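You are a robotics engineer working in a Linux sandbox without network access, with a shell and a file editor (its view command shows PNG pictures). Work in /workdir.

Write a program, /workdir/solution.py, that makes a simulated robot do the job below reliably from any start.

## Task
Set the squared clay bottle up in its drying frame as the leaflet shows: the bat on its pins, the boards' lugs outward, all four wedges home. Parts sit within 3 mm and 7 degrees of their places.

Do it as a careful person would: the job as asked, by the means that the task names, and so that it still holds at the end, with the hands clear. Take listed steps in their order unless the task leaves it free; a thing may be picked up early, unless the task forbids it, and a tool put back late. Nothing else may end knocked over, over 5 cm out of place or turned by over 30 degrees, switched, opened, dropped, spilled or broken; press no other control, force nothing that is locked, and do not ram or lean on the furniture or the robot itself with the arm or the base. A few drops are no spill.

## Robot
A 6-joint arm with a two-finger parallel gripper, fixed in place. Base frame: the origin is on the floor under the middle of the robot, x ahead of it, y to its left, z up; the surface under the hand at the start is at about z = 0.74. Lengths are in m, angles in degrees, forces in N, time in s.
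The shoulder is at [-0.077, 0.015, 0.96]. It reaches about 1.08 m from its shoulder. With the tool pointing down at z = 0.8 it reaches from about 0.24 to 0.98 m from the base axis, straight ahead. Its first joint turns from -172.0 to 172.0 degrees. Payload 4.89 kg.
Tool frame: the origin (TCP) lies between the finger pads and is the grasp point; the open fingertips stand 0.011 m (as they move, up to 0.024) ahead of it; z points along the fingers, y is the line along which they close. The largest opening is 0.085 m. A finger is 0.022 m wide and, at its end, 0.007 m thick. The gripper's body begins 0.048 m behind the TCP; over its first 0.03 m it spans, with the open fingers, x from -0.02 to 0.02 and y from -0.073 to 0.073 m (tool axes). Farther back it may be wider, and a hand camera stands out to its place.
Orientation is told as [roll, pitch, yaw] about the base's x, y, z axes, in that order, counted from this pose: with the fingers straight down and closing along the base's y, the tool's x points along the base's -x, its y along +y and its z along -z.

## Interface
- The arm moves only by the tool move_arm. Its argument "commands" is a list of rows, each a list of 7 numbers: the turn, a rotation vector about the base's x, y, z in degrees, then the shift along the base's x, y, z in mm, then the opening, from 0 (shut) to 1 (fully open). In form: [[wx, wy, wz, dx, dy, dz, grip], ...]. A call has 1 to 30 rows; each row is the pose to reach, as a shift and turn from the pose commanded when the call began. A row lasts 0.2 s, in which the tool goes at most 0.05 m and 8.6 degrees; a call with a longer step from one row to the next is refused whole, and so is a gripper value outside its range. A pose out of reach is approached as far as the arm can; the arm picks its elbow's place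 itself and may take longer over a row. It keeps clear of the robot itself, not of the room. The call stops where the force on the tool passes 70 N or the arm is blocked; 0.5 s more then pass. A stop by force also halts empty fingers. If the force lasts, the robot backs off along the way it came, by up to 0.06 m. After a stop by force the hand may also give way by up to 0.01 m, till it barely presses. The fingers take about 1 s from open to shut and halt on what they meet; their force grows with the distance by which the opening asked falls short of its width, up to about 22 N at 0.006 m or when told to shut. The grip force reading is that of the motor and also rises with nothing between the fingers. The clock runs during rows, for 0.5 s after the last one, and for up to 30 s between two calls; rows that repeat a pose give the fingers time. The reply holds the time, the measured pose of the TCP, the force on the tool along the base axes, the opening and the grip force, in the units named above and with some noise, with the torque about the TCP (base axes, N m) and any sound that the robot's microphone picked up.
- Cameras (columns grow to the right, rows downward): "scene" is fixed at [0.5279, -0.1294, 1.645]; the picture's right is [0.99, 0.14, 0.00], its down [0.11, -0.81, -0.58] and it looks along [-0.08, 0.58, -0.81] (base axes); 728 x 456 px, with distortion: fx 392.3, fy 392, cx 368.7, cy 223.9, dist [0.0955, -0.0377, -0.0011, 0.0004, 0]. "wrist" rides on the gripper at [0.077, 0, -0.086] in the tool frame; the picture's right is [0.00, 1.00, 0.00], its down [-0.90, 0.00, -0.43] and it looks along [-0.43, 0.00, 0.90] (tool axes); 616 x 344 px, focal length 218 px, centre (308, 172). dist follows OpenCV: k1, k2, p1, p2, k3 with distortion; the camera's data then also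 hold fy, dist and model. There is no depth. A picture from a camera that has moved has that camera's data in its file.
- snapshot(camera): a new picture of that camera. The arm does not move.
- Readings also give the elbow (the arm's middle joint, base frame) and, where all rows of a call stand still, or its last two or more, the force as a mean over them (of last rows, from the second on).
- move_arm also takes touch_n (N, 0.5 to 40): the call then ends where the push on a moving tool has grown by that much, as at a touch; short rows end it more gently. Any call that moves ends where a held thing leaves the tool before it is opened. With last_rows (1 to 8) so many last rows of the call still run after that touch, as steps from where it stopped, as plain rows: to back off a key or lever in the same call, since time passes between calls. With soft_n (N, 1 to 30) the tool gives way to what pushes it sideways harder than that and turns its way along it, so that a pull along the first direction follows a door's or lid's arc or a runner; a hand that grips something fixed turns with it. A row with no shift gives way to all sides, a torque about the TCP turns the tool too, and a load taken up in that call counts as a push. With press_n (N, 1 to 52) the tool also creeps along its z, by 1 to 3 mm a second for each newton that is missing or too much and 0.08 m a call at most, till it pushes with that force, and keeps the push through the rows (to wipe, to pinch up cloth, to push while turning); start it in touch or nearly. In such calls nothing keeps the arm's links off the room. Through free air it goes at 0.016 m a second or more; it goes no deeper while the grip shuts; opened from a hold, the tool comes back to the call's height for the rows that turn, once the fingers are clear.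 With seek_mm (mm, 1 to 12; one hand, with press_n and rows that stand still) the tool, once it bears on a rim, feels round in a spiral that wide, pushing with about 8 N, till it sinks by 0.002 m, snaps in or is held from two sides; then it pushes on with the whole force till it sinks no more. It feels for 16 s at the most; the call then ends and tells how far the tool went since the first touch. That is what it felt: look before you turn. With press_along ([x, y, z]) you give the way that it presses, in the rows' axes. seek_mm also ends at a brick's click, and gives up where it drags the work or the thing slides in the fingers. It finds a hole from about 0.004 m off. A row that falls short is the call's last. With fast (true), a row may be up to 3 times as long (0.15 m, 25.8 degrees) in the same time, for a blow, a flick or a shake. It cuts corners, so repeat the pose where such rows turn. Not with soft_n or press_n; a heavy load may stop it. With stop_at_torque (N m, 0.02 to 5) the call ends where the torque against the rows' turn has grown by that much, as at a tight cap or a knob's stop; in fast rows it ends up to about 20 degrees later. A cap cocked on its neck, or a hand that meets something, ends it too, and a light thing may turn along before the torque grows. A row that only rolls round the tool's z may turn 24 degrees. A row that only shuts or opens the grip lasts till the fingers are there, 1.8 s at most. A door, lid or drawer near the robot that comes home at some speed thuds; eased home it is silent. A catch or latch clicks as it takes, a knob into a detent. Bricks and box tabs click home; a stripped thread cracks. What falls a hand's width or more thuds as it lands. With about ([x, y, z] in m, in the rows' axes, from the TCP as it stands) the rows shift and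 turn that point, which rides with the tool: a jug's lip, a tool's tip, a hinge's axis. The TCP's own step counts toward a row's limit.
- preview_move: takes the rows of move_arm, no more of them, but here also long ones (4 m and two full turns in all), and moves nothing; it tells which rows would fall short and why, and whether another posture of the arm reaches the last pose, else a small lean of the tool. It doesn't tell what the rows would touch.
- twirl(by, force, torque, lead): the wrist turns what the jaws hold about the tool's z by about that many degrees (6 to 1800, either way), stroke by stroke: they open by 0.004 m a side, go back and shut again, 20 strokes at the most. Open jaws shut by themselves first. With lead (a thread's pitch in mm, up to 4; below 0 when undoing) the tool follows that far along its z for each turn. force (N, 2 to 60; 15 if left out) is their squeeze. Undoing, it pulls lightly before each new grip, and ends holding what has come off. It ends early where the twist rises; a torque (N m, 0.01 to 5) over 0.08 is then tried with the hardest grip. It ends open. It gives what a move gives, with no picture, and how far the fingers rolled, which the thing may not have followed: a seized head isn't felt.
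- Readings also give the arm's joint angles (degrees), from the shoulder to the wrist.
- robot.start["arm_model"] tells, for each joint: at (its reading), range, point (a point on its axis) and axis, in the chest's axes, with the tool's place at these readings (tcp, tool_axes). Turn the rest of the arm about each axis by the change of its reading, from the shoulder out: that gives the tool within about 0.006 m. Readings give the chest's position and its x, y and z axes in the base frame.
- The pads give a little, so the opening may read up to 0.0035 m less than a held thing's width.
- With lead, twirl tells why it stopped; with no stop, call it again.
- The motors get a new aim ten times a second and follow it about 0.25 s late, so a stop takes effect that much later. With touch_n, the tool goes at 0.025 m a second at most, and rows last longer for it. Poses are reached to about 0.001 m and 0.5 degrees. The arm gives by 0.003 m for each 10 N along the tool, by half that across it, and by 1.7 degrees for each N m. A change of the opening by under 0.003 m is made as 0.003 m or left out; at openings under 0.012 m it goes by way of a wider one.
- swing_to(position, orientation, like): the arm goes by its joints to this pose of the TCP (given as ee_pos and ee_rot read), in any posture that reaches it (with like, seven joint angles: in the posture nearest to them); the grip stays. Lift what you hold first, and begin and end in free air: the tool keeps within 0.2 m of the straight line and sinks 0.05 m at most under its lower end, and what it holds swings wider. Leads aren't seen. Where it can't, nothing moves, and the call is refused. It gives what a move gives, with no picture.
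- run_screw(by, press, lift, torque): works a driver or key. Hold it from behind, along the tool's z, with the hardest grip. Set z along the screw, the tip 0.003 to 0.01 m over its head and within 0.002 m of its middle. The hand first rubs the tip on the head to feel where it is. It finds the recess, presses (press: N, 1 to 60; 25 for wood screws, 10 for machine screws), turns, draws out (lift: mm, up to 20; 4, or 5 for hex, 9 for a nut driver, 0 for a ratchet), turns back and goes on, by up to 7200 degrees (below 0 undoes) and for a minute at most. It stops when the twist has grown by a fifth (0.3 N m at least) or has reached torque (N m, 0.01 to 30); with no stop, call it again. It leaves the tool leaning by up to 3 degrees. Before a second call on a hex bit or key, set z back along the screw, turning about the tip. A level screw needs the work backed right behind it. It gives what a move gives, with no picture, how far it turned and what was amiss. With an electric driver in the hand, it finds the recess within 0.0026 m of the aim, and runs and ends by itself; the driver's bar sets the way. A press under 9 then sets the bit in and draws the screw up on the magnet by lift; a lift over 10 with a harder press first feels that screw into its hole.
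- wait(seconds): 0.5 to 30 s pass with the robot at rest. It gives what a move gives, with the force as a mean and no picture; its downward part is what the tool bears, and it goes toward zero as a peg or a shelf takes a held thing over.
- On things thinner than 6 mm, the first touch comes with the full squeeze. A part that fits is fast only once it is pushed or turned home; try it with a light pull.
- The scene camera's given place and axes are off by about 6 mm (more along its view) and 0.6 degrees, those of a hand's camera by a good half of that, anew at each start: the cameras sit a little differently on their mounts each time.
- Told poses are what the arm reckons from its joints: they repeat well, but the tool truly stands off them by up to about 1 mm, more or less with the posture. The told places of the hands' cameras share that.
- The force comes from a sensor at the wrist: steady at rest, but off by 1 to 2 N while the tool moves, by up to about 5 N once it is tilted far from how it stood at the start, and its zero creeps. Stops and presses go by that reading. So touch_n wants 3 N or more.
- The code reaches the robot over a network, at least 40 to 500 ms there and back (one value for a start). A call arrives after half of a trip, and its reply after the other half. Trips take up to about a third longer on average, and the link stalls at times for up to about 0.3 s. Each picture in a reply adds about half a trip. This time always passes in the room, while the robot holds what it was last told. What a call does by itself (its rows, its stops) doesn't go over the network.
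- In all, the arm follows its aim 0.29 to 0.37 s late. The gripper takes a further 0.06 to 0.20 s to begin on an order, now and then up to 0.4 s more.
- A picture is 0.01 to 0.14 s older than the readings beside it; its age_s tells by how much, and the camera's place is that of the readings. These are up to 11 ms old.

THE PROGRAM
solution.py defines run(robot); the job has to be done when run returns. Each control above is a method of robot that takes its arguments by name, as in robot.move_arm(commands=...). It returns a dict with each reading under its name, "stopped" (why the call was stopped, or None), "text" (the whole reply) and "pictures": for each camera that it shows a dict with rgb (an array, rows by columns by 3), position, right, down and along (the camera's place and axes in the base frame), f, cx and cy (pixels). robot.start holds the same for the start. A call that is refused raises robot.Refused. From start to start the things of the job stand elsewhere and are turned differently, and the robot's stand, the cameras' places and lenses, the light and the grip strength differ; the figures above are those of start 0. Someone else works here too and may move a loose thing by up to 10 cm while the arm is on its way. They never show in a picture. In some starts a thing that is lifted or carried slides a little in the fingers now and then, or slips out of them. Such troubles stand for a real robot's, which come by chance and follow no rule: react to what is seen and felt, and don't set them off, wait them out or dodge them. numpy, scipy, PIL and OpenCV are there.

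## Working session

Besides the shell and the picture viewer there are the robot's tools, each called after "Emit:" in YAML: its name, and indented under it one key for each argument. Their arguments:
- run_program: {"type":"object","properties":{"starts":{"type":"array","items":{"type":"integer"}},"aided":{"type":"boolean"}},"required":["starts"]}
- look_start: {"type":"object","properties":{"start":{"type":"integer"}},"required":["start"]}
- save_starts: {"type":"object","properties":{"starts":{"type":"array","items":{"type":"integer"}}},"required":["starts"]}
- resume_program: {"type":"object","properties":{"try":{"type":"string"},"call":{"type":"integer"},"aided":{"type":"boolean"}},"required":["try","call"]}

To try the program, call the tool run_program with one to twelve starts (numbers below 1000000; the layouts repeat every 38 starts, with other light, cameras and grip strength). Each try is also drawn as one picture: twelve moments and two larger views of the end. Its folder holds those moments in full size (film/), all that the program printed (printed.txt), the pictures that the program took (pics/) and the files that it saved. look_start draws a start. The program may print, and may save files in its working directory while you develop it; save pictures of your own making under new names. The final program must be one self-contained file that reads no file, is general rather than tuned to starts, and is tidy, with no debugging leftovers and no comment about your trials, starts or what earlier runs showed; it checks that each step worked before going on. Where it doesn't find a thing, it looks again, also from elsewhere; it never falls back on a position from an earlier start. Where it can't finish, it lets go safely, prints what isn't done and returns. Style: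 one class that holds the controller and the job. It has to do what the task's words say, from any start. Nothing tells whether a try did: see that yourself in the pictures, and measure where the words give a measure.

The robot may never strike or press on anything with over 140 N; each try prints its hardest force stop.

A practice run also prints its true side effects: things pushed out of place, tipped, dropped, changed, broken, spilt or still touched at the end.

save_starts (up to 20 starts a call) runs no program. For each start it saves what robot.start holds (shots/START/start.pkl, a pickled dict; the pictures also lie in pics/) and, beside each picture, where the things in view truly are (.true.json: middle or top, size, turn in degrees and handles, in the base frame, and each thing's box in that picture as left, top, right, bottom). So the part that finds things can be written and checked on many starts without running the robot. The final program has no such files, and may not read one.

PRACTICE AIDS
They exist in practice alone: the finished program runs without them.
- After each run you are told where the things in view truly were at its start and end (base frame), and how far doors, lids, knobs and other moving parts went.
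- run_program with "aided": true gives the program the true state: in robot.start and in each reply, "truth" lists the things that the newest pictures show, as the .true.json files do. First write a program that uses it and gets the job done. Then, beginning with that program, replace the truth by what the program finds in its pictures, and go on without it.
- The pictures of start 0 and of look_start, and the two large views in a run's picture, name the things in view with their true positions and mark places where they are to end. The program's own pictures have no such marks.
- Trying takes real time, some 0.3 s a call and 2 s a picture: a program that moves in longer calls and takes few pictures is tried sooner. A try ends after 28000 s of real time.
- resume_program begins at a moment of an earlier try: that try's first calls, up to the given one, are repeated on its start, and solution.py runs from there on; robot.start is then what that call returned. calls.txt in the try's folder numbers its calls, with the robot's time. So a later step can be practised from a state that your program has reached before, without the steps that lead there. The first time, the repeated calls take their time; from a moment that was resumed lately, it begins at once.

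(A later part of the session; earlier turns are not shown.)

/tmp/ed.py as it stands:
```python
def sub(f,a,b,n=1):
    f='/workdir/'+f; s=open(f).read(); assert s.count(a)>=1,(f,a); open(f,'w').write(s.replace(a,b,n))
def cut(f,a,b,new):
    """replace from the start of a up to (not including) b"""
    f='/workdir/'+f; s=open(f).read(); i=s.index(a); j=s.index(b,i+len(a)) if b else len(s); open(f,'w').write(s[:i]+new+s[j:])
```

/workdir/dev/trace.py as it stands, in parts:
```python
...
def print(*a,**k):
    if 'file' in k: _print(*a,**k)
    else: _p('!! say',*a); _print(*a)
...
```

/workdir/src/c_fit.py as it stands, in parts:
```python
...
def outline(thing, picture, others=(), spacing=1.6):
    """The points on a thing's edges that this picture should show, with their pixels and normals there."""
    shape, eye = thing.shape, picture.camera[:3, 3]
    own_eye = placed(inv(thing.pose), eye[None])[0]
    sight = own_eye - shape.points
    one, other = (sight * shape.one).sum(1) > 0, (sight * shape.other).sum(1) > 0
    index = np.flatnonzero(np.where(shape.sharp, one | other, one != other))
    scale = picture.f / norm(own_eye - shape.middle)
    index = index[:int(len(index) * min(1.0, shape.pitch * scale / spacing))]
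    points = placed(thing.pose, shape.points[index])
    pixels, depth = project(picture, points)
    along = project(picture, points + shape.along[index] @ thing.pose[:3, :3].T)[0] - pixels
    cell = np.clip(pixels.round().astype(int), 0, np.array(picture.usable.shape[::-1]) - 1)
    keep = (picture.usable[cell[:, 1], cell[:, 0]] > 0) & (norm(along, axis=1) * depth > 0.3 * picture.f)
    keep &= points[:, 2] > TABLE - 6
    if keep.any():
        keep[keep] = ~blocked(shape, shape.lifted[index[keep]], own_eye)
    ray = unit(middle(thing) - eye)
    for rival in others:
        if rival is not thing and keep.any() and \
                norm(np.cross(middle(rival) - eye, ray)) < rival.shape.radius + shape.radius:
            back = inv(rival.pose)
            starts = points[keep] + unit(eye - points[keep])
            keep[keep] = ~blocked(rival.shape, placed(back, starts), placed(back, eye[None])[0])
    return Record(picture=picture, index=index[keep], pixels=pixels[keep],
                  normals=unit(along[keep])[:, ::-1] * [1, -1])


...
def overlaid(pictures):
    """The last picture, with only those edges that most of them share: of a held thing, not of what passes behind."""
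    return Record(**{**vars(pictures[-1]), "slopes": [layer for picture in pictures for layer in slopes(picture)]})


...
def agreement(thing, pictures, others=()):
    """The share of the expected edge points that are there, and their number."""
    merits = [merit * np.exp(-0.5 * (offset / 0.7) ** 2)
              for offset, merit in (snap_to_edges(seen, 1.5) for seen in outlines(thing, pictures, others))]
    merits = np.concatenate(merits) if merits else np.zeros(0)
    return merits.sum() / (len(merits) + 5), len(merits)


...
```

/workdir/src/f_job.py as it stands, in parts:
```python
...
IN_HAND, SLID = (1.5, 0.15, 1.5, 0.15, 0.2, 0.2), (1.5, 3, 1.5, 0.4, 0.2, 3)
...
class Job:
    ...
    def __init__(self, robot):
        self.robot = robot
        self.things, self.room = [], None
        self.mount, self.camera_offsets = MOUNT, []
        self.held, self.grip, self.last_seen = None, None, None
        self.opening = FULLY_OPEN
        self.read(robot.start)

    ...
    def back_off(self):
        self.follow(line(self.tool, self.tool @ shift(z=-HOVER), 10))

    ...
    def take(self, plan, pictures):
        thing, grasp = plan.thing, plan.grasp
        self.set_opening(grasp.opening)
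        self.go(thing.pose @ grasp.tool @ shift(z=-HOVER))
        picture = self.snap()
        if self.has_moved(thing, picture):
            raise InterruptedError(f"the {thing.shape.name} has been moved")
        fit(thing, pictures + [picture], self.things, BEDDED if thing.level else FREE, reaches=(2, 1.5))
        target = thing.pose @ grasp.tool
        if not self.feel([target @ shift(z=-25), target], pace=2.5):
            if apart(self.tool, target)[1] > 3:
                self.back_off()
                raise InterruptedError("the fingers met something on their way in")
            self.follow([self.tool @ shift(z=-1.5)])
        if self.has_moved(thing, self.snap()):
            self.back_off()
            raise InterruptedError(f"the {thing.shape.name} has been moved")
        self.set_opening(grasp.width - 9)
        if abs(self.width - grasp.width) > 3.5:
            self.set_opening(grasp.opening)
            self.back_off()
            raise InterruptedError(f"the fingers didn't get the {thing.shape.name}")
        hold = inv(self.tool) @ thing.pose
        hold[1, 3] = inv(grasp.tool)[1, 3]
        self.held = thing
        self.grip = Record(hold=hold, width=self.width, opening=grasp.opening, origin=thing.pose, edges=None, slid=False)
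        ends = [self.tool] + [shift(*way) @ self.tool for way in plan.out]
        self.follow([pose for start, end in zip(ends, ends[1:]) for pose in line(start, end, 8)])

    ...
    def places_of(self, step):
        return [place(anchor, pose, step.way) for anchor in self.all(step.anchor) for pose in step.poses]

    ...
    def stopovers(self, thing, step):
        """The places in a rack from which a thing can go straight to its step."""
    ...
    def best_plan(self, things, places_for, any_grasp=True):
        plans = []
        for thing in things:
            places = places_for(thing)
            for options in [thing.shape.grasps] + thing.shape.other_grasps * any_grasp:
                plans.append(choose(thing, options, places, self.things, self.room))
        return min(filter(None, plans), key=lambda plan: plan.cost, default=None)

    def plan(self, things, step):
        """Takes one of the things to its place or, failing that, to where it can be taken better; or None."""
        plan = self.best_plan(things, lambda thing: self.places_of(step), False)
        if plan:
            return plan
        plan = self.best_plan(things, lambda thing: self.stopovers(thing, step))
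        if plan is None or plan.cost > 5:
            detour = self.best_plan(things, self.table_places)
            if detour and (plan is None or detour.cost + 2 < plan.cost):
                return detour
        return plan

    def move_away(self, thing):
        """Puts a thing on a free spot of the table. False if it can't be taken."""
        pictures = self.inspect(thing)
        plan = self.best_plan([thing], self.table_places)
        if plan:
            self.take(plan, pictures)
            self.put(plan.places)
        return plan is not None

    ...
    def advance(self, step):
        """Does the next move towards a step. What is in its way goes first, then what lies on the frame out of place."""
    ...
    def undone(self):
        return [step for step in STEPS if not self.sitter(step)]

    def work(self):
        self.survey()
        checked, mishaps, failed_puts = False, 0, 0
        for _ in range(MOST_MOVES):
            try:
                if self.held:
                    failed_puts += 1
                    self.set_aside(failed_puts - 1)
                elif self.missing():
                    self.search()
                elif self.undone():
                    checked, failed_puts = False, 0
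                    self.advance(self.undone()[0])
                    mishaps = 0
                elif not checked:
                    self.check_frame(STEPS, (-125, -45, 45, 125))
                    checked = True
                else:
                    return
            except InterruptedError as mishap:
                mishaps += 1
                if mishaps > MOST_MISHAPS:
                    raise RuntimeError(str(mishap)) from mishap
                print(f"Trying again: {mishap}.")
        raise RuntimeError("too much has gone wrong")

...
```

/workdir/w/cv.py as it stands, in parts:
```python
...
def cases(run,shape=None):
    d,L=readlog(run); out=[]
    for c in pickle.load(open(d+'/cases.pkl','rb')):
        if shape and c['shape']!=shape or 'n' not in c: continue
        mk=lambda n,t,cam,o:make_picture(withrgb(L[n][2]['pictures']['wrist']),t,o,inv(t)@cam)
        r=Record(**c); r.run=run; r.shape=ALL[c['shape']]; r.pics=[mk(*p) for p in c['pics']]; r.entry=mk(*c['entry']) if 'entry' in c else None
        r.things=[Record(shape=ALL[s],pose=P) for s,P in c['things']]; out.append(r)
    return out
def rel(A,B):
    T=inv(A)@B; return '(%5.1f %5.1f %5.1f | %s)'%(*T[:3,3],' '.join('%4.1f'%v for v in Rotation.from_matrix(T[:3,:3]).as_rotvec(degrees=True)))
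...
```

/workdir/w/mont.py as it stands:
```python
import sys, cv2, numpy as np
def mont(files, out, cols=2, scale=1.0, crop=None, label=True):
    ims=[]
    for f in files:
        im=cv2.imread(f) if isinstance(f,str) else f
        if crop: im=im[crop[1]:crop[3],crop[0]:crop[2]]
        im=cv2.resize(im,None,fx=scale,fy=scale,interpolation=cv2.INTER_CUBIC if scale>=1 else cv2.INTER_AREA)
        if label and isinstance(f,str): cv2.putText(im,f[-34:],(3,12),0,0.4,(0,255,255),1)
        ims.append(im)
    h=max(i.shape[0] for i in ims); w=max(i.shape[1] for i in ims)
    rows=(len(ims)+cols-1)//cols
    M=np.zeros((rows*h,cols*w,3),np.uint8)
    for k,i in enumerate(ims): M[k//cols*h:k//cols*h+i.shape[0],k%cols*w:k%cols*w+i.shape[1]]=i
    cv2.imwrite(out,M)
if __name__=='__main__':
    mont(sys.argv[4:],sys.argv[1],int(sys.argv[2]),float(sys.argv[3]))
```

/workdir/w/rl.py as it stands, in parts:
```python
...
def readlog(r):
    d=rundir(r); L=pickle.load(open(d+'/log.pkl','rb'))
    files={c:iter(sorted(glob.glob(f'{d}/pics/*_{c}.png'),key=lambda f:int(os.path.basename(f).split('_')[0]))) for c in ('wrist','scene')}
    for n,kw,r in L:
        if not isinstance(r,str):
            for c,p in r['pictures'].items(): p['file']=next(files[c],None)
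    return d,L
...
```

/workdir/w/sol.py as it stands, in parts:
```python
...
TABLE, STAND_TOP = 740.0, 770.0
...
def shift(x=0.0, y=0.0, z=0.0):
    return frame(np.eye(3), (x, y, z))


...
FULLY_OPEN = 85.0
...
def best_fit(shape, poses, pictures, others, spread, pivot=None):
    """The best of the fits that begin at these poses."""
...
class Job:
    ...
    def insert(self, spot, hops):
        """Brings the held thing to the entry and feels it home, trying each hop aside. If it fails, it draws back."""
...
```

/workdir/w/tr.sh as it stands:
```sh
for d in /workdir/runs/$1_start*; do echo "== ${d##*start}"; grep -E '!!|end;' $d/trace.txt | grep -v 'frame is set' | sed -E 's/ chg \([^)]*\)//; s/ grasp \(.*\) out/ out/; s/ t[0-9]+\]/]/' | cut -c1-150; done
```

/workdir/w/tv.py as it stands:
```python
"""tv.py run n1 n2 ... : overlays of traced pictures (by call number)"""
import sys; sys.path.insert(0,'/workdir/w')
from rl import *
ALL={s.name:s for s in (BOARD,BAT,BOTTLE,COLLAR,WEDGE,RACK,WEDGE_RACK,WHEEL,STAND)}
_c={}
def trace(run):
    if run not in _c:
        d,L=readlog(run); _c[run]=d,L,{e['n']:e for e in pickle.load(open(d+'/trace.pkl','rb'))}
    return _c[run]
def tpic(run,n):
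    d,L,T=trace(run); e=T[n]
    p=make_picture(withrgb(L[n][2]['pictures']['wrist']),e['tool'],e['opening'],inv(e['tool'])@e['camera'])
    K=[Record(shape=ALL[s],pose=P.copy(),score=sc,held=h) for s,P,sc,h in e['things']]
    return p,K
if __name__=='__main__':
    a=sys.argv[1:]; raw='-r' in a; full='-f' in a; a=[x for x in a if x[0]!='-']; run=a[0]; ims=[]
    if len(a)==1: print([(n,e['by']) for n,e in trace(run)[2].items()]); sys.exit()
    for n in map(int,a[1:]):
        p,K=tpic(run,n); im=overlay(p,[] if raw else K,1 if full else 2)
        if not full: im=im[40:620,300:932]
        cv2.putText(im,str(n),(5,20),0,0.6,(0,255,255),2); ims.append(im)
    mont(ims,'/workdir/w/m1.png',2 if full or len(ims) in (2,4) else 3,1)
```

Emit:
run_program:
  starts: [1,3,5,8,10,12]

```text
start 1: the program ran to its end; ended at 1111 s after 522 calls; force stops 0; side effects: none; picture: runs/020_start1/film.png
truly, at the start (base frame, m): slotted bat middle [0.341, 0.62, 0.783], turned 0.0 degrees; squared clay bottle middle [0.538, 0.35, 0.815], turned 25.0 degrees; wooden collar middle [0.687, 0.447, 0.748], turned 93.0 degrees; drying board middle [0.502, 0.196, 0.746], turned 108.0 degrees; drying board middle [0.776, 0.111, 0.746], turned 104.0 degrees; drying board middle [0.854, 0.403, 0.746], turned 180.0 degrees; drying board middle [0.923, 0.312, 0.746], turned -12.0 degrees; red wedge middle [0.115, 0.698, 0.777], turned -44.0 degrees; red wedge middle [0.149, 0.732, 0.777], turned -44.0 degrees; red wedge middle [0.182, 0.766, 0.777], turned -44.0 degrees; red wedge middle [0.216, 0.801, 0.777], turned -44.0 degrees; wedge rack middle [0.17, 0.754, 0.762], turned -44.0 degrees
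truly, at the end (base frame, m): slotted bat middle [0.446, 0.445, 0.798], turned -45.0 degrees; squared clay bottle middle [0.446, 0.445, 0.887], turned -46.0 degrees; wooden collar middle [0.446, 0.445, 0.894], turned 135.0 degrees; drying board middle [0.473, 0.471, 0.852], turned 135.0 degrees; drying board middle [0.42, 0.472, 0.852], turned -135.0 degrees; drying board middle [0.472, 0.418, 0.852], turned 45.0 degrees; drying board middle [0.42, 0.418, 0.852], turned -45.0 degrees; red wedge middle [0.414, 0.477, 0.895], turned -136.0 degrees; red wedge middle [0.414, 0.413, 0.895], turned -45.0 degrees; red wedge middle [0.478, 0.413, 0.895], turned 45.0 degrees; red wedge middle [0.479, 0.476, 0.895], turned 136.0 degrees; bat rest middle [0.341, 0.62, 0.755], turned -25.0 degrees
The drying frame is set up.

start 3: the program ran to its end; ended at 1141 s after 547 calls; force stops 0; side effects: none; picture: runs/020_start3/film.png
truly, at the start (base frame, m): slotted bat middle [0.319, 0.637, 0.783], turned -38.0 degrees; squared clay bottle middle [0.573, 0.289, 0.815], turned 32.0 degrees; wooden collar middle [0.736, 0.514, 0.748], turned 161.0 degrees; drying board middle [0.373, 0.306, 0.746], turned 143.0 degrees; drying board middle [0.488, 0.119, 0.746], turned 103.0 degrees; drying board middle [0.397, 0.112, 0.746], turned -162.0 degrees; drying board middle [0.673, 0.386, 0.798], turned -33.0 degrees; red wedge middle [0.091, 0.742, 0.777], turned -64.0 degrees; red wedge middle [0.134, 0.763, 0.777], turned -64.0 degrees; red wedge middle [0.177, 0.784, 0.777], turned -64.0 degrees; red wedge middle [0.22, 0.805, 0.777], turned -64.0 degrees; wedge rack middle [0.161, 0.776, 0.762], turned -64.0 degrees
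truly, at the end (base frame, m): slotted bat middle [0.445, 0.446, 0.798], turned -45.0 degrees; squared clay bottle middle [0.445, 0.446, 0.887], turned 135.0 degrees; wooden collar middle [0.446, 0.445, 0.894], turned -135.0 degrees; drying board middle [0.471, 0.419, 0.852], turned 45.0 degrees; drying board middle [0.419, 0.472, 0.852], turned -135.0 degrees; drying board middle [0.419, 0.419, 0.852], turned -45.0 degrees; drying board middle [0.472, 0.472, 0.852], turned 135.0 degrees; red wedge middle [0.413, 0.413, 0.895], turned -45.0 degrees; red wedge middle [0.478, 0.413, 0.895], turned 45.0 degrees; red wedge middle [0.478, 0.477, 0.895], turned 135.0 degrees; red wedge middle [0.413, 0.477, 0.895], turned -135.0 degrees; bat rest middle [0.319, 0.637, 0.755], turned -63.0 degrees; leaflet middle [0.556, 0.805, 0.873], turned -42.0 degrees
The drying frame is set up.

start 5: the program ran to its end; ended at 1118 s after 547 calls; force stops 0; side effects: none; picture: runs/020_start5/film.png
truly, at the start (base frame, m): slotted bat middle [0.321, 0.763, 0.783], turned -41.0 degrees; squared clay bottle middle [0.424, 0.643, 0.815], turned -34.0 degrees; wooden collar middle [0.61, 0.561, 0.748], turned -64.0 degrees; drying board middle [0.543, 0.438, 0.746], turned 82.0 degrees; drying board middle [0.408, 0.248, 0.746], turned 94.0 degrees; drying board middle [0.455, 0.387, 0.746], turned -138.0 degrees; drying board middle [0.527, 0.293, 0.746], turned -14.0 degrees; red wedge middle [0.058, 0.832, 0.777], turned -73.0 degrees; red wedge middle [0.104, 0.846, 0.777], turned -73.0 degrees; red wedge middle [0.15, 0.86, 0.777], turned -73.0 degrees; red wedge middle [0.196, 0.874, 0.777], turned -73.0 degrees; wedge rack middle [0.133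, 0.855, 0.762], turned -73.0 degrees
truly, at the end (base frame, m): slotted bat middle [0.375, 0.517, 0.798], turned -45.0 degrees; squared clay bottle middle [0.374, 0.517, 0.887], turned -136.0 degrees; wooden collar middle [0.375, 0.517, 0.894], turned 45.0 degrees; drying board middle [0.348, 0.543, 0.852], turned -136.0 degrees; drying board middle [0.401, 0.544, 0.852], turned 134.0 degrees; drying board middle [0.401, 0.49, 0.852], turned 45.0 degrees; drying board middle [0.348, 0.49, 0.852], turned -45.0 degrees; red wedge middle [0.343, 0.485, 0.895], turned -45.0 degrees; red wedge middle [0.406, 0.485, 0.895], turned 45.0 degrees; red wedge middle [0.406, 0.549, 0.895], turned 134.0 degrees; red wedge middle [0.343, 0.549, 0.895], turned -136.0 degrees; bat rest middle [0.321, 0.763, 0.755], turned -66.0 degrees
The drying frame is set up.

start 8: the program ran to its end; ended at 966 s after 469 calls; force stops 0; side effects: none; picture: runs/020_start8/film.png
truly, at the start (base frame, m): slotted bat middle [0.44, 0.699, 0.783], turned -31.0 degrees; squared clay bottle middle [0.648, 0.57, 0.815], turned 144.0 degrees; wooden collar middle [0.782, 0.471, 0.748], turned -65.0 degrees; drying board middle [0.412, 0.419, 0.746], turned 4.0 degrees; drying board middle [0.656, 0.258, 0.798], turned 115.0 degrees; drying board middle [0.868, 0.146, 0.798], turned 73.0 degrees; drying board middle [0.486, 0.248, 0.746], turned 110.0 degrees; red wedge middle [0.239, 0.741, 0.777], turned -39.0 degrees; red wedge middle [0.269, 0.778, 0.777], turned -39.0 degrees; red wedge middle [0.299, 0.816, 0.777], turned -39.0 degrees; red wedge middle [0.328, 0.853, 0.777], turned -39.0 degrees
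truly, at the end (base frame, m): slotted bat middle [0.552, 0.481, 0.798], turned -45.0 degrees; squared clay bottle middle [0.551, 0.481, 0.887], turned 45.0 degrees; wooden collar middle [0.553, 0.48, 0.894], turned -45.0 degrees; drying board middle [0.578, 0.454, 0.852], turned 45.0 degrees; drying board middle [0.525, 0.508, 0.852], turned -135.0 degrees; drying board middle [0.578, 0.507, 0.852], turned 135.0 degrees; drying board middle [0.526, 0.454, 0.852], turned -45.0 degrees; red wedge middle [0.52, 0.513, 0.895], turned -135.0 degrees; red wedge middle [0.52, 0.448, 0.895], turned -45.0 degrees; red wedge middle [0.584, 0.448, 0.895], turned 45.0 degrees; red wedge middle [0.584, 0.512, 0.895], turned 135.0 degrees; bat rest middle [0.44, 0.699, 0.755], turned -56.0 degrees
The drying frame is set up.

start 10: the program ran to its end; ended at 1018 s after 487 calls; force stops 0; side effects: none; picture: runs/020_start10/film.png
truly, at the start (base frame, m): slotted bat middle [0.684, 0.211, 0.783], turned -74.0 degrees; squared clay bottle middle [0.751, -0.007, 0.815], turned 168.0 degrees; wooden collar middle [0.798, -0.168, 0.748], turned 157.0 degrees; drying board middle [0.395, -0.337, 0.798], turned 32.0 degrees; drying board middle [0.468, -0.253, 0.746], turned 18.0 degrees; drying board middle [0.467, -0.17, 0.756], turned 176.0 degrees; drying board middle [0.606, -0.279, 0.746], turned -79.0 degrees; red wedge middle [0.491, 0.385, 0.777], turned -69.0 degrees; red wedge middle [0.535, 0.402, 0.777], turned -69.0 degrees; red wedge middle [0.58, 0.419, 0.777], turned -69.0 degrees; red wedge middle [0.625, 0.435, 0.777], turned -69.0 degrees; wedge rack middle [0.564, 0.412, 0.762], turned -69.0 degrees; leaflet middle [0.943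, 0.224, 0.873], turned -90.0 degrees
truly, at the end (base frame, m): slotted bat middle [0.58, 0.0, 0.798], turned -90.0 degrees; squared clay bottle middle [0.581, 0.0, 0.887], turned -179.0 degrees; wooden collar middle [0.581, 0.0, 0.894], turned 180.0 degrees; drying board middle [0.618, -0.001, 0.852], turned 90.0 degrees; drying board middle [0.542, 0.0, 0.852], turned -90.0 degrees; drying board middle [0.58, 0.038, 0.852], turned 180.0 degrees; drying board middle [0.58, -0.038, 0.852], turned 0.0 degrees; red wedge middle [0.581, 0.045, 0.895], turned 180.0 degrees; red wedge middle [0.626, 0.0, 0.895], turned 90.0 degrees; red wedge middle [0.535, 0.0, 0.895], turned -90.0 degrees; red wedge middle [0.58, -0.045, 0.895], turned 0.0 degrees; bat rest middle [0.684, 0.211, 0.755], turned -99.0 degrees
The drying frame is set up.

start 12: the program ran to its end; ended at 1221 s after 550 calls; force stops 0; side effects: none; picture: runs/020_start12/film.png
truly, at the start (base frame, m): slotted bat middle [0.294, 0.738, 0.783], turned -2.0 degrees; squared clay bottle middle [0.338, 0.342, 0.815], turned 48.0 degrees; wooden collar middle [0.654, 0.552, 0.748], turned -52.0 degrees; drying board middle [0.523, 0.105, 0.746], turned 113.0 degrees; drying board middle [0.381, 0.166, 0.746], turned -30.0 degrees; drying board middle [0.454, 0.386, 0.746], turned -87.0 degrees; drying board middle [0.606, 0.343, 0.766], turned -155.0 degrees; red wedge middle [0.008, 0.792, 0.777], turned -62.0 degrees; red wedge middle [0.05, 0.815, 0.777], turned -62.0 degrees; red wedge middle [0.092, 0.838, 0.777], turned -62.0 degrees; red wedge middle [0.134, 0.861, 0.777], turned -62.0 degrees
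truly, at the end (base frame, m): slotted bat middle [0.376, 0.516, 0.798], turned -45.0 degrees; squared clay bottle middle [0.375, 0.516, 0.887], turned 134.0 degrees; wooden collar middle [0.377, 0.515, 0.894], turned -46.0 degrees; drying board middle [0.349, 0.542, 0.852], turned -136.0 degrees; drying board middle [0.349, 0.489, 0.852], turned -46.0 degrees; drying board middle [0.402, 0.489, 0.852], turned 45.0 degrees; drying board middle [0.403, 0.542, 0.852], turned 135.0 degrees; red wedge middle [0.344, 0.548, 0.895], turned -136.0 degrees; red wedge middle [0.344, 0.484, 0.895], turned -46.0 degrees; red wedge middle [0.408, 0.483, 0.895], turned 44.0 degrees; red wedge middle [0.408, 0.547, 0.895], turned 135.0 degrees; bat rest middle [0.294, 0.738, 0.755], turned -27.0 degrees
Trying again: the bat slipped out of the fingers.
The drying frame is set up.
```

```bash
cd /workdir; bash w/tr.sh 020
```

```text
== 1
[28] !! move away bottle[537, 349, 815] 0.59 L0 t0
[33] take bottle cost 3.3 to !! table out 1
[522] end; real 781 s, cpu 64 s, pictures 167, MB 307
== 10
[237] take board cost 10.6 to !! table out 1
[252]   hold same 0.67 slid 0.73 (0.3 -1.8 0.2 | -0.9 -0.2 0.2) w54.9 !! SLID
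[256]   feel () left 6.8 !!
[281]   feel () left 6.9 !!
[282]   feel (14.0, 1.2) left 8.0 !!
[435]   kept 0.43 of 69 !!
[487] end; real 760 s, cpu 64 s, pictures 159, MB 314
== 12
[41] !! lose bat[343, 634, 839] 0.68 L0 t0
[41] !! say Trying again: the bat slipped out of the fingers.
[41] !! search [343. 634. 770.]
[103]   feel () left 22.4 !!
[104]   insert bat 1 False short 50.1 !!
[114]   feel () left 22.2 !!
[116]   feel () left 23.8 !!
[118]   feel () left 22.1 !!
[119]   insert bat 3 False short 49.9 !!
[129]   feel () left 21.9 !!
[131]   feel () left 24.1 !!
[133]   feel () left 21.8 !!
[135]   feel () left 22.3 !!
[138]   feel (14.0, 1.2) left 6.7 !!
[191]   hold same 0.31 slid 0.62 (-0.2 1.4 -3.7 | 0.9 0.2 0.1) w54.0 !! SLID
[294] take board cost 4.4 to !! table out 1
[462]   hold same 0.31 slid 0.51 (-0.1 -0.0 -3.0 | 1.8 0.1 -0.2) w28.0 !! SLID
[550] end; real 855 s, cpu 73 s, pictures 174, MB 537
== 3
[198]   hold same 0.28 slid 0.69 (-1.0 5.9 0.1 | 3.8 0.6 -0.4) w53.9 !! SLID
[209] take board cost 4.7 to !! table out 1
[223]   hold same 0.23 slid 0.69 (1.5 -0.1 0.3 | 3.1 -1.6 -0.5) w53.9 !! SLID
[227]   feel () left 11.7 !!
[291] take board cost 6.4 to !! table out 2
[526]   hold same 0.37 slid 0.56 (-0.0 -0.2 -1.4 | 0.9 -0.1 -0.2) w28.1 !! SLID
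[547] end; real 814 s, cpu 77 s, pictures 175, MB 435
== 5
[27] !! move away bottle[423, 643, 815] 0.46 L0 t0
[33] take bottle cost 3.1 to !! table out 1
[222]   kept 0.50 of 142 !!
[290] take board cost 6.1 to !! table out 2
[547] end; real 796 s, cpu 78 s, pictures 175, MB 413
== 8
[27] !! move away bottle[648, 570, 815] 0.47 L0 t0
[33] take bottle cost 3.7 to !! table out 1
[469] end; real 711 s, cpu 58 s, pictures 151, MB 310
```

```bash
cd /workdir && awk -F'[][ ]' '$2>=38 && $2<=150' runs/020_start12/trace.txt | grep -v "feel\|there" | cut -c1-190; echo; awk -F'[][ ]' '$2>=230 && $2<=315' runs/020_start10/trace.txt | grep -v "there"| cut -c1-190; python w/tv.py 020_start12 102 113 128 41 2>&1 | tail -1; python w/tv.py 020_start12 | cut -c1-900
```

```text
[41 t116] !! lose bat[343, 634, 839] 0.68 L0 t0
[41 t116] !! say Trying again: the bat slipped out of the fingers.
[41 t116] !! search [343. 634. 770.]
[48 t131] found bat[330, 683, 792] 0.68 L0 t5~ | missing []
[48 t131] ===== bat
[54 t150] refit True bat[330, 683, 792] 0.69 L0 t5~ moved (-0.1 0.1 0.2 | -0.0 0.0 -0.1)
[54 t150] take bat cost 1.1 to wheel grasp (0.0 0.0 13.4 | 127.3 127.3 0.0) out 1
[68 t174]   hold same 0.73 slid 0.74 (0.1 0.1 0.2 | -0.1 0.1 -0.0) chg (0.3 0.1 0.2 | -0.0 -0.0 -0.1) w56.8 
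[70 t178]   kept 0.94 of 395 
[72 t185]   insert wheel 1 True short 0.0 
[78 t196] confirm bat 0.1d/0.2 s0.65  
[78 t196] ===== board 1
[84 t210] refit True board[606, 343, 767] 0.70 L59 t75~ moved (-0.0 0.0 0.5 | -0.1 -0.3 0.4)
[84 t210] take board cost 8.3 to bat grasp (0.0 14.1 118.9 | 117.6 -117.6 18.6) out 1
[99 t238]   hold same 0.51 slid 0.54 (0.1 -0.1 -1.7 | -0.3 -0.1 -0.3) chg (-1.9 -0.4 0.0 | -0.2 1.0 -0.3) w54.0 
[101 t242]   kept 0.96 of 81 
[104 t248]   insert bat 1 False short 50.1 !!
[110 t254]   hold same 0.53 slid 0.54 (0.5 0.0 -1.6 | -0.2 -0.3 -0.2) chg (-1.4 -0.2 0.0 | -0.1 0.7 0.1) w54.0 
[112 t258]   kept 0.92 of 82 
[119 t271]   insert bat 3 False short 49.9 !!
[125 t277]   hold same 0.53 slid 0.54 (0.5 0.1 -1.5 | -0.2 -0.2 -0.2) chg (-0.4 -0.1 0.0 | -0.0 0.2 0.1) w54.0 
[127 t281]   kept 0.92 of 80 
[138 t307]   insert bat 5 True short 1.7 
[144 t318] confirm bat 0.2d/1.0 s0.68  
[144 t318] confirm board 1 0.2d/0.3 s0.51  
[144 t318] ===== board 2
[149 t334] refit True board[523, 105, 747] 0.59 L140 t84 moved (-0.2 -0.0 0.6 | 0.0 -0.0 0.0)
[149 t334] take board cost 0.9 to board rack grasp (0.0 -12.6 97.4 | -94.2 94.2 49.0) out 1

[231 t487] confirm bat 0.2d/0.3 s0.52  
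[231 t487] confirm board 3 0.1d/0.4 s0.44  
[231 t487] ===== board 4
[237 t501] refit True board[605, -278, 746] 0.61 L87 t84 moved (0.0 -0.0 -0.1 | -0.0 -0.2 0.0)
[237 t501] take board cost 10.6 to !! table grasp (2.4 -19.2 9.3 | -33.6 -43.8 -80.6) out 1
[252 t526]   hold same 0.67 slid 0.73 (0.3 -1.8 0.2 | -0.9 -0.2 0.2) chg (0.7 -2.0 0.4 | -0.6 -0.5 -0.8) w54.9 !! SLID
[254 t529]   kept 0.92 of 132 
[256 t533]   feel () left 6.8 !!
[256 t533]   insert floor 1 True short 2.8 
[258 t536] ===== board 4
[263 t547] refit True board[548, -207, 746] 0.61 L156 t84 moved (0.3 -0.1 -0.5 | 0.0 -0.5 0.1)
[263 t547] take board cost 1.1 to board rack grasp (0.0 -12.6 97.4 | -94.2 -94.2 -49.0) out 1
[277 t573]   hold same 0.50 slid 0.54 (0.1 -4.1 8.4 | -0.4 -0.1 0.8) chg (-0.3 -0.0 -0.0 | 0.0 0.2 -0.8) w54.0 
[279 t576]   kept 0.81 of 76 
[281 t582]   feel () left 6.9 !!
[282 t585]   feel (14.0, 1.2) left 8.0 !!
[282 t585]   insert board rack 1 True short 2.9 
[284 t588] ===== board 4
[290 t600] refit True board[538, -355, 806] 0.45 L43 t0 moved (-0.0 -0.5 0.2 | -0.0 -0.0 1.0)
[290 t600] take board cost 4.0 to bat grasp (0.0 14.1 112.9 | 117.6 117.6 -18.6) out 1
[304 t621]   hold same 0.64 slid 0.67 (-0.0 0.2 0.2 | 0.1 0.1 -0.2) chg (0.8 0.1 0.3 | 0.1 -0.4 0.3) w54.0 
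[306 t625]   kept 0.90 of 170 
[308 t631]   insert bat 1 True short 1.0 
[315 t645] confirm bat 0.0d/0.3 s0.58  
[315 t645] confirm board 4 0.2d/0.8 s0.45  
[315 t645] ===== collar
KeyError: 102
[(4, 'add_missing'), (6, 'add_missing'), (8, 'add_missing'), (10, 'add_missing'), (12, 'add_missing'), (14, 'add_missing'), (16, 'add_missing'), (18, 'add_missing'), (20, 'add_missing'), (22, 'add_missing'), (24, 'add_missing'), (26, 'add_missing'), (28, 'add_missing'), (30, 'refit'), (33, 'refit'), (36, 'has_moved'), (38, 'has_moved'), (44, 'add_missing'), (46, 'add_missing'), (48, 'add_missing'), (51, 'refit'), (54, 'refit'), (57, 'has_moved'), (59, 'has_moved'), (64, 'check_anchor'), (66, 'check_anchor'), (68, 'check_anchor'), (70, 'edges_kept'), (76, 'notice_moves'), (78, 'notice_moves'), (81, 'refit'), (84, 'refit'), (87, 'has_moved'), (89, 'has_moved'), (95, 'check_anchor'), (97, 'check_anchor'), (99, 'check_anchor'), (101, 'edges_kept'), (106, 'check_anchor'), (108, 'check_anchor'), (110, 'check_anchor'), (112, 'edges_kept'), (121, 'check_anchor'), (123, 'check_anchor'), (125, 'ch
```

```bash
cd /workdir && python w/tv.py 020_start12 89 99 127 && python - <<'E'
import sys; sys.path.insert(0,'/workdir/w')
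from rl import *
d,L=readlog('020_start12')
for i in list(range(128,140)):
    n,kw,r=L[i]
    if n=='move_arm': print(i,np.array(r['ee_pos'])*1e3,r['ee_rot'],r['force'],r['torque'])
E
```

```text
128 [408.4 550.9 935. ] [-2.4, 17.6, 44.6] [0.8, 0.4, -0.1] [-0.04, 0.1, -0.02]
129 [408.3 551.1 930.4] [-2.4, 17.6, 44.6] [1.0, 0.4, 0.3] [-0.09, 0.13, -0.03]
130 [410.  552.6 934.6] [-1.9, 17.4, 44.7] [1.4, 0.1, -1.0] [-0.03, 0.19, -0.06]
131 [410.1 552.8 932.6] [-1.8, 17.4, 44.7] [0.9, 0.5, -0.2] [-0.08, 0.16, -0.01]
132 [407.9 549.9 935. ] [-2.4, 17.5, 44.6] [1.2, 0.4, -0.2] [-0.03, 0.17, -0.04]
133 [407.4 550.  930.3] [-2.4, 17.5, 44.6] [1.5, 0.3, -0.3] [-0.05, 0.16, -0.05]
134 [409.9 549.5 935.4] [-1.9, 17.3, 44.8] [0.7, 0.6, -0.8] [-0.09, 0.1, -0.02]
135 [409.9 549.6 930.8] [-1.9, 17.4, 44.7] [0.4, -0.5, 0.2] [0.01, 0.07, -0.03]
136 [407.7 552.2 935.1] [-1.9, 17.3, 44.7] [0.9, -0.1, -0.6] [0.02, 0.13, -0.05]
137 [406.9 552.9 914.7] [-2.3, 17.5, 44.6] [1.4, 0.2, 0.9] [0.01, 0.2, -0.03]
138 [408.3 552.4 914.1] [-2.1, 17.8, 44.7] [1.5, -0.3, 2.0] [-0.13, 0.2, -0.02]
139 [407.  552.9 913.1] [-2.1, 17.8, 44.7] [1.1, 0.3, -0.1] [-0.03, 0.17, -0.03]
```

View /workdir/w/m1.png

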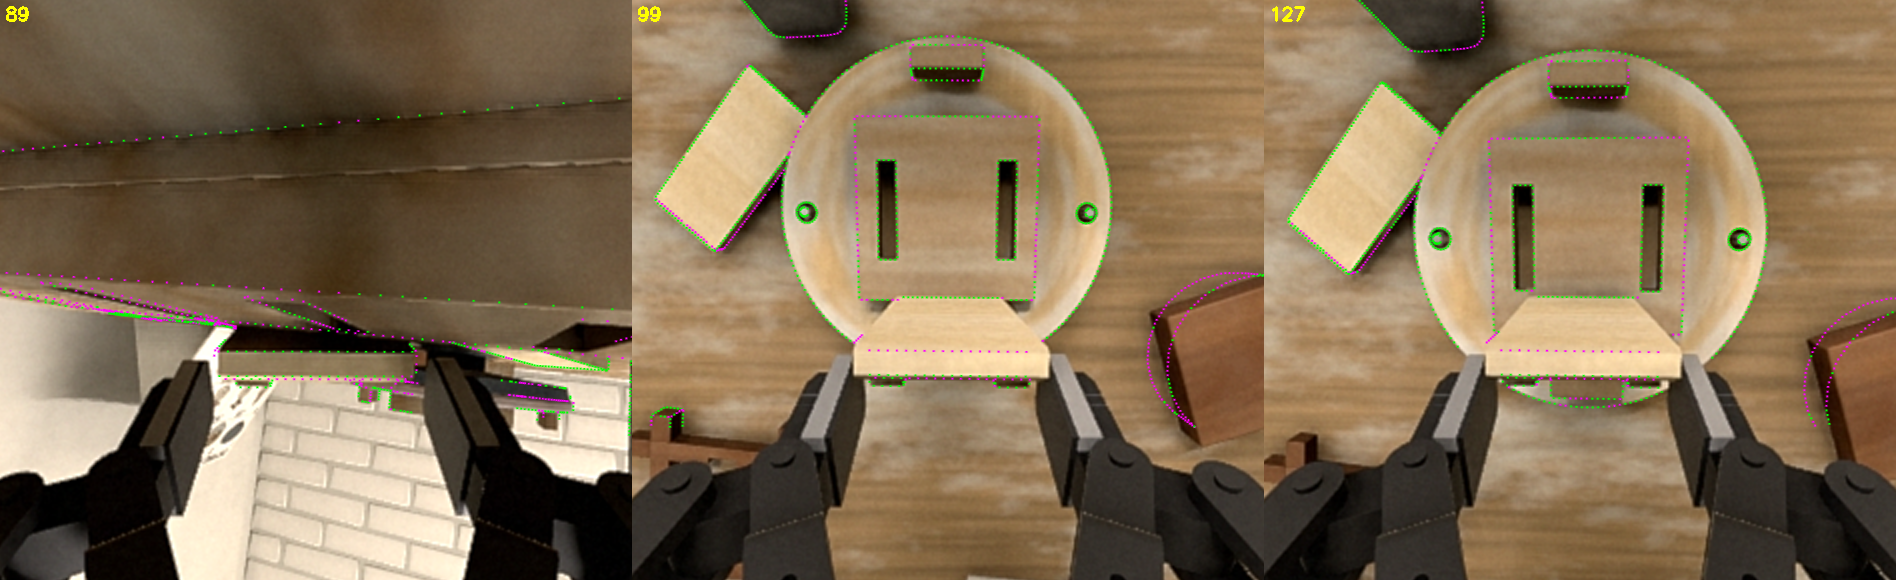

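```bash
cd /workdir && python - <<'E'
import sys; sys.path.insert(0,'w')
from ed import *
F='src/f_job.py'; C='src/c_fit.py'
sub(C,"    keep = (picture.usable[cell[:, 1], cell[:, 0]] > 0) & (norm(along, axis=1) * depth > 0.3 * picture.f)\n    keep &= points[:, 2] > TABLE - 6\n",
"    long_enough = norm(along, axis=1) * depth > (0.12 + 0.06 * (index % 4)) * picture.f\n    keep = (picture.usable[cell[:, 1], cell[:, 0]] > 0) & long_enough & (points[:, 2] > TABLE - 6)\n")
cut(F,'    def plan(self, things, step):','    def move_away','''    def plan(self, things, step):
        """Takes one of the things to its place or, if that is too tight, to where it can be taken better; or None."""
        ways = [(0, lambda thing: self.places_of(step)), (4, lambda thing: self.stopovers(thing, step)),
                (5 + self.tries, self.table_places)]
        best = None
        for toll, places_for in ways:
            if best is None or best.cost > toll + 2:
                plan = self.best_plan(things, places_for, any_grasp=toll > 0)
                if plan and (best is None or plan.cost + toll < best.cost):
                    best, plan.cost = plan, plan.cost + toll
        return best

''')
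sub(F,"        self.opening = FULLY_OPEN\n","        self.opening, self.tries = FULLY_OPEN, 0\n")
sub(F,'''                    checked, failed_puts = False, 0
                    self.advance(self.undone()[0])
''','''                    self.tries = self.tries + 1 if step is self.undone()[0] else 1
                    step, checked, failed_puts = self.undone()[0], False, 0
                    self.advance(step)
''')
sub(F,"checked, mishaps, failed_puts = False, 0, 0","step, checked, mishaps, failed_puts = None, False, 0, 0")
sub(F,'''                self.back_off()
                raise InterruptedError("the fingers met''','''                self.back_off()
                grasp.cost += 1.5
                raise InterruptedError("the fingers met''')
sub(F,'''            self.back_off()
            raise InterruptedError(f"the fingers didn't get''','''            self.back_off()
            grasp.cost += 1.5
            raise InterruptedError(f"the fingers didn't get''')
E
python w/cases.py 020_start12 | tail -1; python build.py log trace; python - <<'E'
import sys; sys.path.insert(0,'/workdir/w')
from cv import *
for c in cases('020_start12','board')[:4]:
    p=overlaid(c.pics); pv=p.tool@shift(z=12)
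    t=best_fit(c.shape,[p.tool@c.prior],[p],c.things,IN_HAND,pv)
    print(c.n,'old',rel(c.prior,c.hold),'new',rel(c.prior,inv(p.tool)@t.pose),agreement(t,[p]), rel(c.prior,inv(c.end_tool)@c.seat) if c.ok else '')
E
```

```text
020_start12 17
1807 lines
99 old ( -1.9  -0.4   0.0 | -0.2  1.0 -0.3) new ( -0.4  -0.4  -0.0 | -0.2  0.1 -0.4) (np.float64(0.5285262997797853), 147) 
110 old ( -1.4  -0.2   0.0 | -0.1  0.7  0.1) new (  1.3  -0.2   0.0 | -0.1 -0.8 -0.3) (np.float64(0.5409305193236207), 146) 
125 old ( -0.4  -0.1   0.0 | -0.0  0.2  0.1) new (  2.7  -0.0   0.0 | -0.0 -1.5 -0.5) (np.float64(0.5127519302003385), 146) (  0.4  -0.3  -1.7 |  0.3  0.2 -0.0)
164 old ( -0.4  -0.1  -0.2 | -0.1  0.1 -0.2) new ( -0.4  -0.1  -0.2 | -0.1  0.1 -0.1) (np.float64(0.6440356298345385), 121) ( -0.7  -0.1  -1.9 | -0.1  0.4 -0.0)
```

Emit:
run_program:
  starts: [13,16,17,19,20,21]

```text
start 13: the program ran to its end; ended at 601 s after 242 calls; force stops 0; side effects: none; picture: runs/021_start13/film.png
truly, at the start (base frame, m): slotted bat middle [0.35, 0.725, 0.783], turned -43.0 degrees; squared clay bottle middle [0.281, 0.409, 0.815], turned 133.0 degrees; wooden collar middle [0.6, 0.519, 0.748], turned -163.0 degrees; drying board middle [0.751, 0.448, 0.798], turned -113.0 degrees; drying board middle [0.643, 0.1, 0.749], turned 158.0 degrees; drying board middle [0.352, 0.305, 0.746], turned -92.0 degrees; drying board middle [0.475, 0.248, 0.746], turned -38.0 degrees; red wedge middle [0.062, 0.771, 0.777], turned -25.0 degrees; red wedge middle [0.082, 0.815, 0.777], turned -25.0 degrees; red wedge middle [0.103, 0.858, 0.777], turned -25.0 degrees; red wedge middle [0.123, 0.901, 0.777], turned -25.0 degrees
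truly, at the end (base frame, m): slotted bat middle [0.375, 0.517, 0.798], turned -45.0 degrees; squared clay bottle middle [0.375, 0.518, 0.887], turned -136.0 degrees; wooden collar middle [0.6, 0.519, 0.748], turned -163.0 degrees; drying board middle [0.402, 0.544, 0.852], turned 135.0 degrees; drying board middle [0.643, 0.1, 0.749], turned 158.0 degrees; drying board middle [0.352, 0.305, 0.746], turned -92.0 degrees; drying board middle [0.348, 0.543, 0.852], turned -136.0 degrees; red wedge middle [0.062, 0.771, 0.777], turned -25.0 degrees; red wedge middle [0.082, 0.815, 0.777], turned -25.0 degrees; red wedge middle [0.103, 0.858, 0.777], turned -25.0 degrees; red wedge middle [0.123, 0.901, 0.777], turned -25.0 degrees; board rack middle [0.654, 0.293, 0.753], turned -45.0 degrees
Trying again: the arm was stopped on its way.
Trying again: the arm was stopped on its way.
Trying again: the arm was stopped on its way.
Trying again: the arm was stopped on its way.
Trying again: the arm was stopped on its way.
Trying again: the arm was stopped on its way.
Trying again: the arm was stopped on its way.
Trying again: the arm was stopped on its way.
Giving up: the arm was stopped on its way. Not done: board 3, board 4, collar, wedge 1, wedge 2, wedge 3, wedge 4.

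start 16: the program ran to its end; ended at 1320 s after 604 calls; force stops 0; side effects: none; picture: runs/021_start16/film.png
truly, at the start (base frame, m): slotted bat middle [0.369, 0.665, 0.783], turned -53.0 degrees; squared clay bottle middle [0.564, 0.292, 0.815], turned 11.0 degrees; wooden collar middle [0.734, 0.528, 0.748], turned 94.0 degrees; drying board middle [0.578, 0.083, 0.798], turned 61.0 degrees; drying board middle [0.899, 0.384, 0.746], turned 18.0 degrees; drying board middle [0.639, 0.393, 0.746], turned 107.0 degrees; drying board middle [0.573, 0.172, 0.746], turned 138.0 degrees; red wedge middle [0.138, 0.745, 0.777], turned -46.0 degrees; red wedge middle [0.172, 0.778, 0.777], turned -46.0 degrees; red wedge middle [0.207, 0.811, 0.777], turned -46.0 degrees; red wedge middle [0.241, 0.844, 0.777], turned -46.0 degrees
truly, at the end (base frame, m): slotted bat middle [0.481, 0.48, 0.798], turned -45.0 degrees; squared clay bottle middle [0.481, 0.48, 0.887], turned -135.0 degrees; wooden collar middle [0.481, 0.48, 0.894], turned 45.0 degrees; drying board middle [0.508, 0.507, 0.852], turned 134.0 degrees; drying board middle [0.508, 0.454, 0.852], turned 45.0 degrees; drying board middle [0.455, 0.507, 0.852], turned -135.0 degrees; drying board middle [0.455, 0.454, 0.852], turned -45.0 degrees; red wedge middle [0.513, 0.512, 0.895], turned 135.0 degrees; red wedge middle [0.449, 0.512, 0.895], turned -135.0 degrees; red wedge middle [0.45, 0.448, 0.895], turned -45.0 degrees; red wedge middle [0.513, 0.448, 0.895], turned 45.0 degrees; bat rest middle [0.369, 0.665, 0.755], turned -78.0 degrees
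Trying again: the bottle slipped out of the fingers.
Trying again: a bottle is not where it was.
Trying again: the board slipped out of the fingers.
Trying again: a collar is not where it was.
The drying frame is set up.

start 17: the program ran to its end; ended at 1153 s after 536 calls; force stops 0; side effects: none; picture: runs/021_start17/film.png
truly, at the start (base frame, m): slotted bat middle [0.588, 0.189, 0.783], turned -90.0 degrees; squared clay bottle middle [0.424, -0.117, 0.815], turned -48.0 degrees; wooden collar middle [0.842, -0.191, 0.748], turned 53.0 degrees; drying board middle [0.809, -0.393, 0.746], turned -2.0 degrees; drying board middle [0.432, -0.298, 0.746], turned 130.0 degrees; drying board middle [0.616, -0.226, 0.746], turned -47.0 degrees; drying board middle [0.395, -0.412, 0.746], turned -100.0 degrees; red wedge middle [0.497, 0.383, 0.777], turned -102.0 degrees; red wedge middle [0.544, 0.372, 0.777], turned -102.0 degrees; red wedge middle [0.591, 0.362, 0.777], turned -102.0 degrees; red wedge middle [0.637, 0.352, 0.777], turned -102.0 degrees; board rack middle [0.62, -0.405, 0.753], turned -90.0 degrees
truly, at the end (base frame, m): slotted bat middle [0.58, -0.05, 0.798], turned -90.0 degrees; squared clay bottle middle [0.581, -0.051, 0.887], turned 0.0 degrees; wooden collar middle [0.581, -0.05, 0.894], turned 180.0 degrees; drying board middle [0.579, -0.088, 0.852], turned 0.0 degrees; drying board middle [0.618, -0.051, 0.852], turned 90.0 degrees; drying board middle [0.543, -0.05, 0.852], turned -90.0 degrees; drying board middle [0.58, -0.013, 0.852], turned -180.0 degrees; red wedge middle [0.535, -0.05, 0.895], turned -91.0 degrees; red wedge middle [0.581, -0.005, 0.895], turned 179.0 degrees;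 red wedge middle [0.626, -0.051, 0.895], turned 90.0 degrees; red wedge middle [0.58, -0.096, 0.895], turned 0.0 degrees; bat rest middle [0.588, 0.189, 0.755], turned -115.0 degrees
Trying again: the board slipped out of the fingers.
Trying again: the board slipped out of the fingers.
The drying frame is set up.

start 19: the program ran to its end; ended at 1147 s after 468 calls; force stops 0; side effects: none; picture: runs/021_start19/film.png
truly, at the start (base frame, m): slotted bat middle [0.426, 0.643, 0.783], turned -52.0 degrees; squared clay bottle middle [0.361, 0.47, 0.815], turned 92.0 degrees; wooden collar middle [0.712, 0.483, 0.748], turned -5.0 degrees; drying board middle [0.503, 0.297, 0.798], turned 81.0 degrees; drying board middle [0.753, 0.306, 0.746], turned 134.0 degrees; drying board middle [0.664, 0.391, 0.754], turned -60.0 degrees; drying board middle [0.44, 0.181, 0.746], turned -14.0 degrees; red wedge middle [0.157, 0.637, 0.777], turned -18.0 degrees; red wedge middle [0.172, 0.683, 0.777], turned -18.0 degrees; red wedge middle [0.187, 0.728, 0.777], turned -18.0 degrees; red wedge middle [0.202, 0.774, 0.777], turned -18.0 degrees
truly, at the end (base frame, m): slotted bat middle [0.516, 0.446, 0.798], turned -45.0 degrees; squared clay bottle middle [0.517, 0.446, 0.887], turned -135.0 degrees; wooden collar middle [0.517, 0.446, 0.894], turned 45.0 degrees; drying board middle [0.543, 0.472, 0.852], turned 135.0 degrees; drying board middle [0.49, 0.419, 0.852], turned -45.0 degrees; drying board middle [0.543, 0.419, 0.852], turned 45.0 degrees; drying board middle [0.489, 0.472, 0.852], turned -135.0 degrees; red wedge middle [0.484, 0.413, 0.895], turned -45.0 degrees; red wedge middle [0.549, 0.414, 0.895], turned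 45.0 degrees; red wedge middle [0.549, 0.477, 0.895], turned 135.0 degrees; red wedge middle [0.485, 0.477, 0.895], turned -135.0 degrees; bat rest middle [0.426, 0.643, 0.755], turned -77.0 degrees
The drying frame is set up.

start 20: the program ran to its end; ended at 1054 s after 487 calls; force stops 0; side effects: none; picture: runs/021_start20/film.png
truly, at the start (base frame, m): slotted bat middle [0.231, 0.576, 0.783], turned -43.0 degrees; squared clay bottle middle [0.383, 0.272, 0.815], turned 46.0 degrees; wooden collar middle [0.662, 0.532, 0.748], turned 176.0 degrees; drying board middle [0.668, 0.042, 0.749], turned -157.0 degrees; drying board middle [0.502, 0.137, 0.746], turned 142.0 degrees; drying board middle [0.813, 0.22, 0.746], turned 115.0 degrees; drying board middle [0.413, 0.124, 0.749], turned 166.0 degrees; red wedge middle [0.086, 0.65, 0.777], turned -36.0 degrees; red wedge middle [0.114, 0.689, 0.777], turned -36.0 degrees; red wedge middle [0.142, 0.728, 0.777], turned -36.0 degrees; red wedge middle [0.17, 0.767, 0.777], turned -36.0 degrees; wedge rack middle [0.132, 0.714, 0.762], turned -36.0 degrees
truly, at the end (base frame, m): slotted bat middle [0.411, 0.481, 0.798], turned -45.0 degrees; squared clay bottle middle [0.411, 0.481, 0.887], turned 135.0 degrees; wooden collar middle [0.411, 0.481, 0.894], turned -135.0 degrees; drying board middle [0.384, 0.507, 0.852], turned -136.0 degrees; drying board middle [0.437, 0.507, 0.852], turned 135.0 degrees; drying board middle [0.437, 0.454, 0.852], turned 45.0 degrees; drying board middle [0.385, 0.454, 0.852], turned -45.0 degrees; red wedge middle [0.443, 0.513, 0.895], turned 135.0 degrees; red wedge middle [0.379, 0.449, 0.895], turned -45.0 degrees; red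 wedge middle [0.443, 0.45, 0.895], turned 45.0 degrees; red wedge middle [0.379, 0.514, 0.895], turned -135.0 degrees; bat rest middle [0.231, 0.576, 0.755], turned -68.0 degrees
The drying frame is set up.

start 21: the program ran to its end; ended at 1315 s after 523 calls; force stops 0; side effects: none; picture: runs/021_start21/film.png
truly, at the start (base frame, m): slotted bat middle [0.299, 0.617, 0.783], turned -29.0 degrees; squared clay bottle middle [0.394, 0.249, 0.815], turned 168.0 degrees; wooden collar middle [0.697, 0.382, 0.748], turned -46.0 degrees; drying board middle [0.478, 0.174, 0.746], turned 134.0 degrees; drying board middle [0.556, 0.077, 0.746], turned -104.0 degrees; drying board middle [0.84, 0.437, 0.746], turned -129.0 degrees; drying board middle [0.656, 0.532, 0.746], turned -7.0 degrees; red wedge middle [0.083, 0.709, 0.777], turned -58.0 degrees; red wedge middle [0.124, 0.734, 0.777], turned -58.0 degrees; red wedge middle [0.164, 0.759, 0.777], turned -58.0 degrees; red wedge middle [0.205, 0.784, 0.777], turned -58.0 degrees; board rack middle [0.725, 0.223, 0.753], turned -45.0 degrees
truly, at the end (base frame, m): slotted bat middle [0.446, 0.445, 0.798], turned -45.0 degrees; squared clay bottle middle [0.445, 0.445, 0.887], turned -45.0 degrees; wooden collar middle [0.447, 0.445, 0.894], turned -135.0 degrees; drying board middle [0.472, 0.471, 0.852], turned 135.0 degrees; drying board middle [0.419, 0.472, 0.852], turned -135.0 degrees; drying board middle [0.419, 0.418, 0.852], turned -45.0 degrees; drying board middle [0.472, 0.418, 0.852], turned 46.0 degrees; red wedge middle [0.478, 0.477, 0.895], turned 135.0 degrees; red wedge middle [0.414, 0.477, 0.895], turned -135.0 degrees; red wedge middle [0.415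, 0.412, 0.895], turned -45.0 degrees; red wedge middle [0.478, 0.413, 0.895], turned 45.0 degrees; bat rest middle [0.299, 0.617, 0.755], turned -54.0 degrees
Trying again: the bat slipped out of the fingers.
The drying frame is set up.
```

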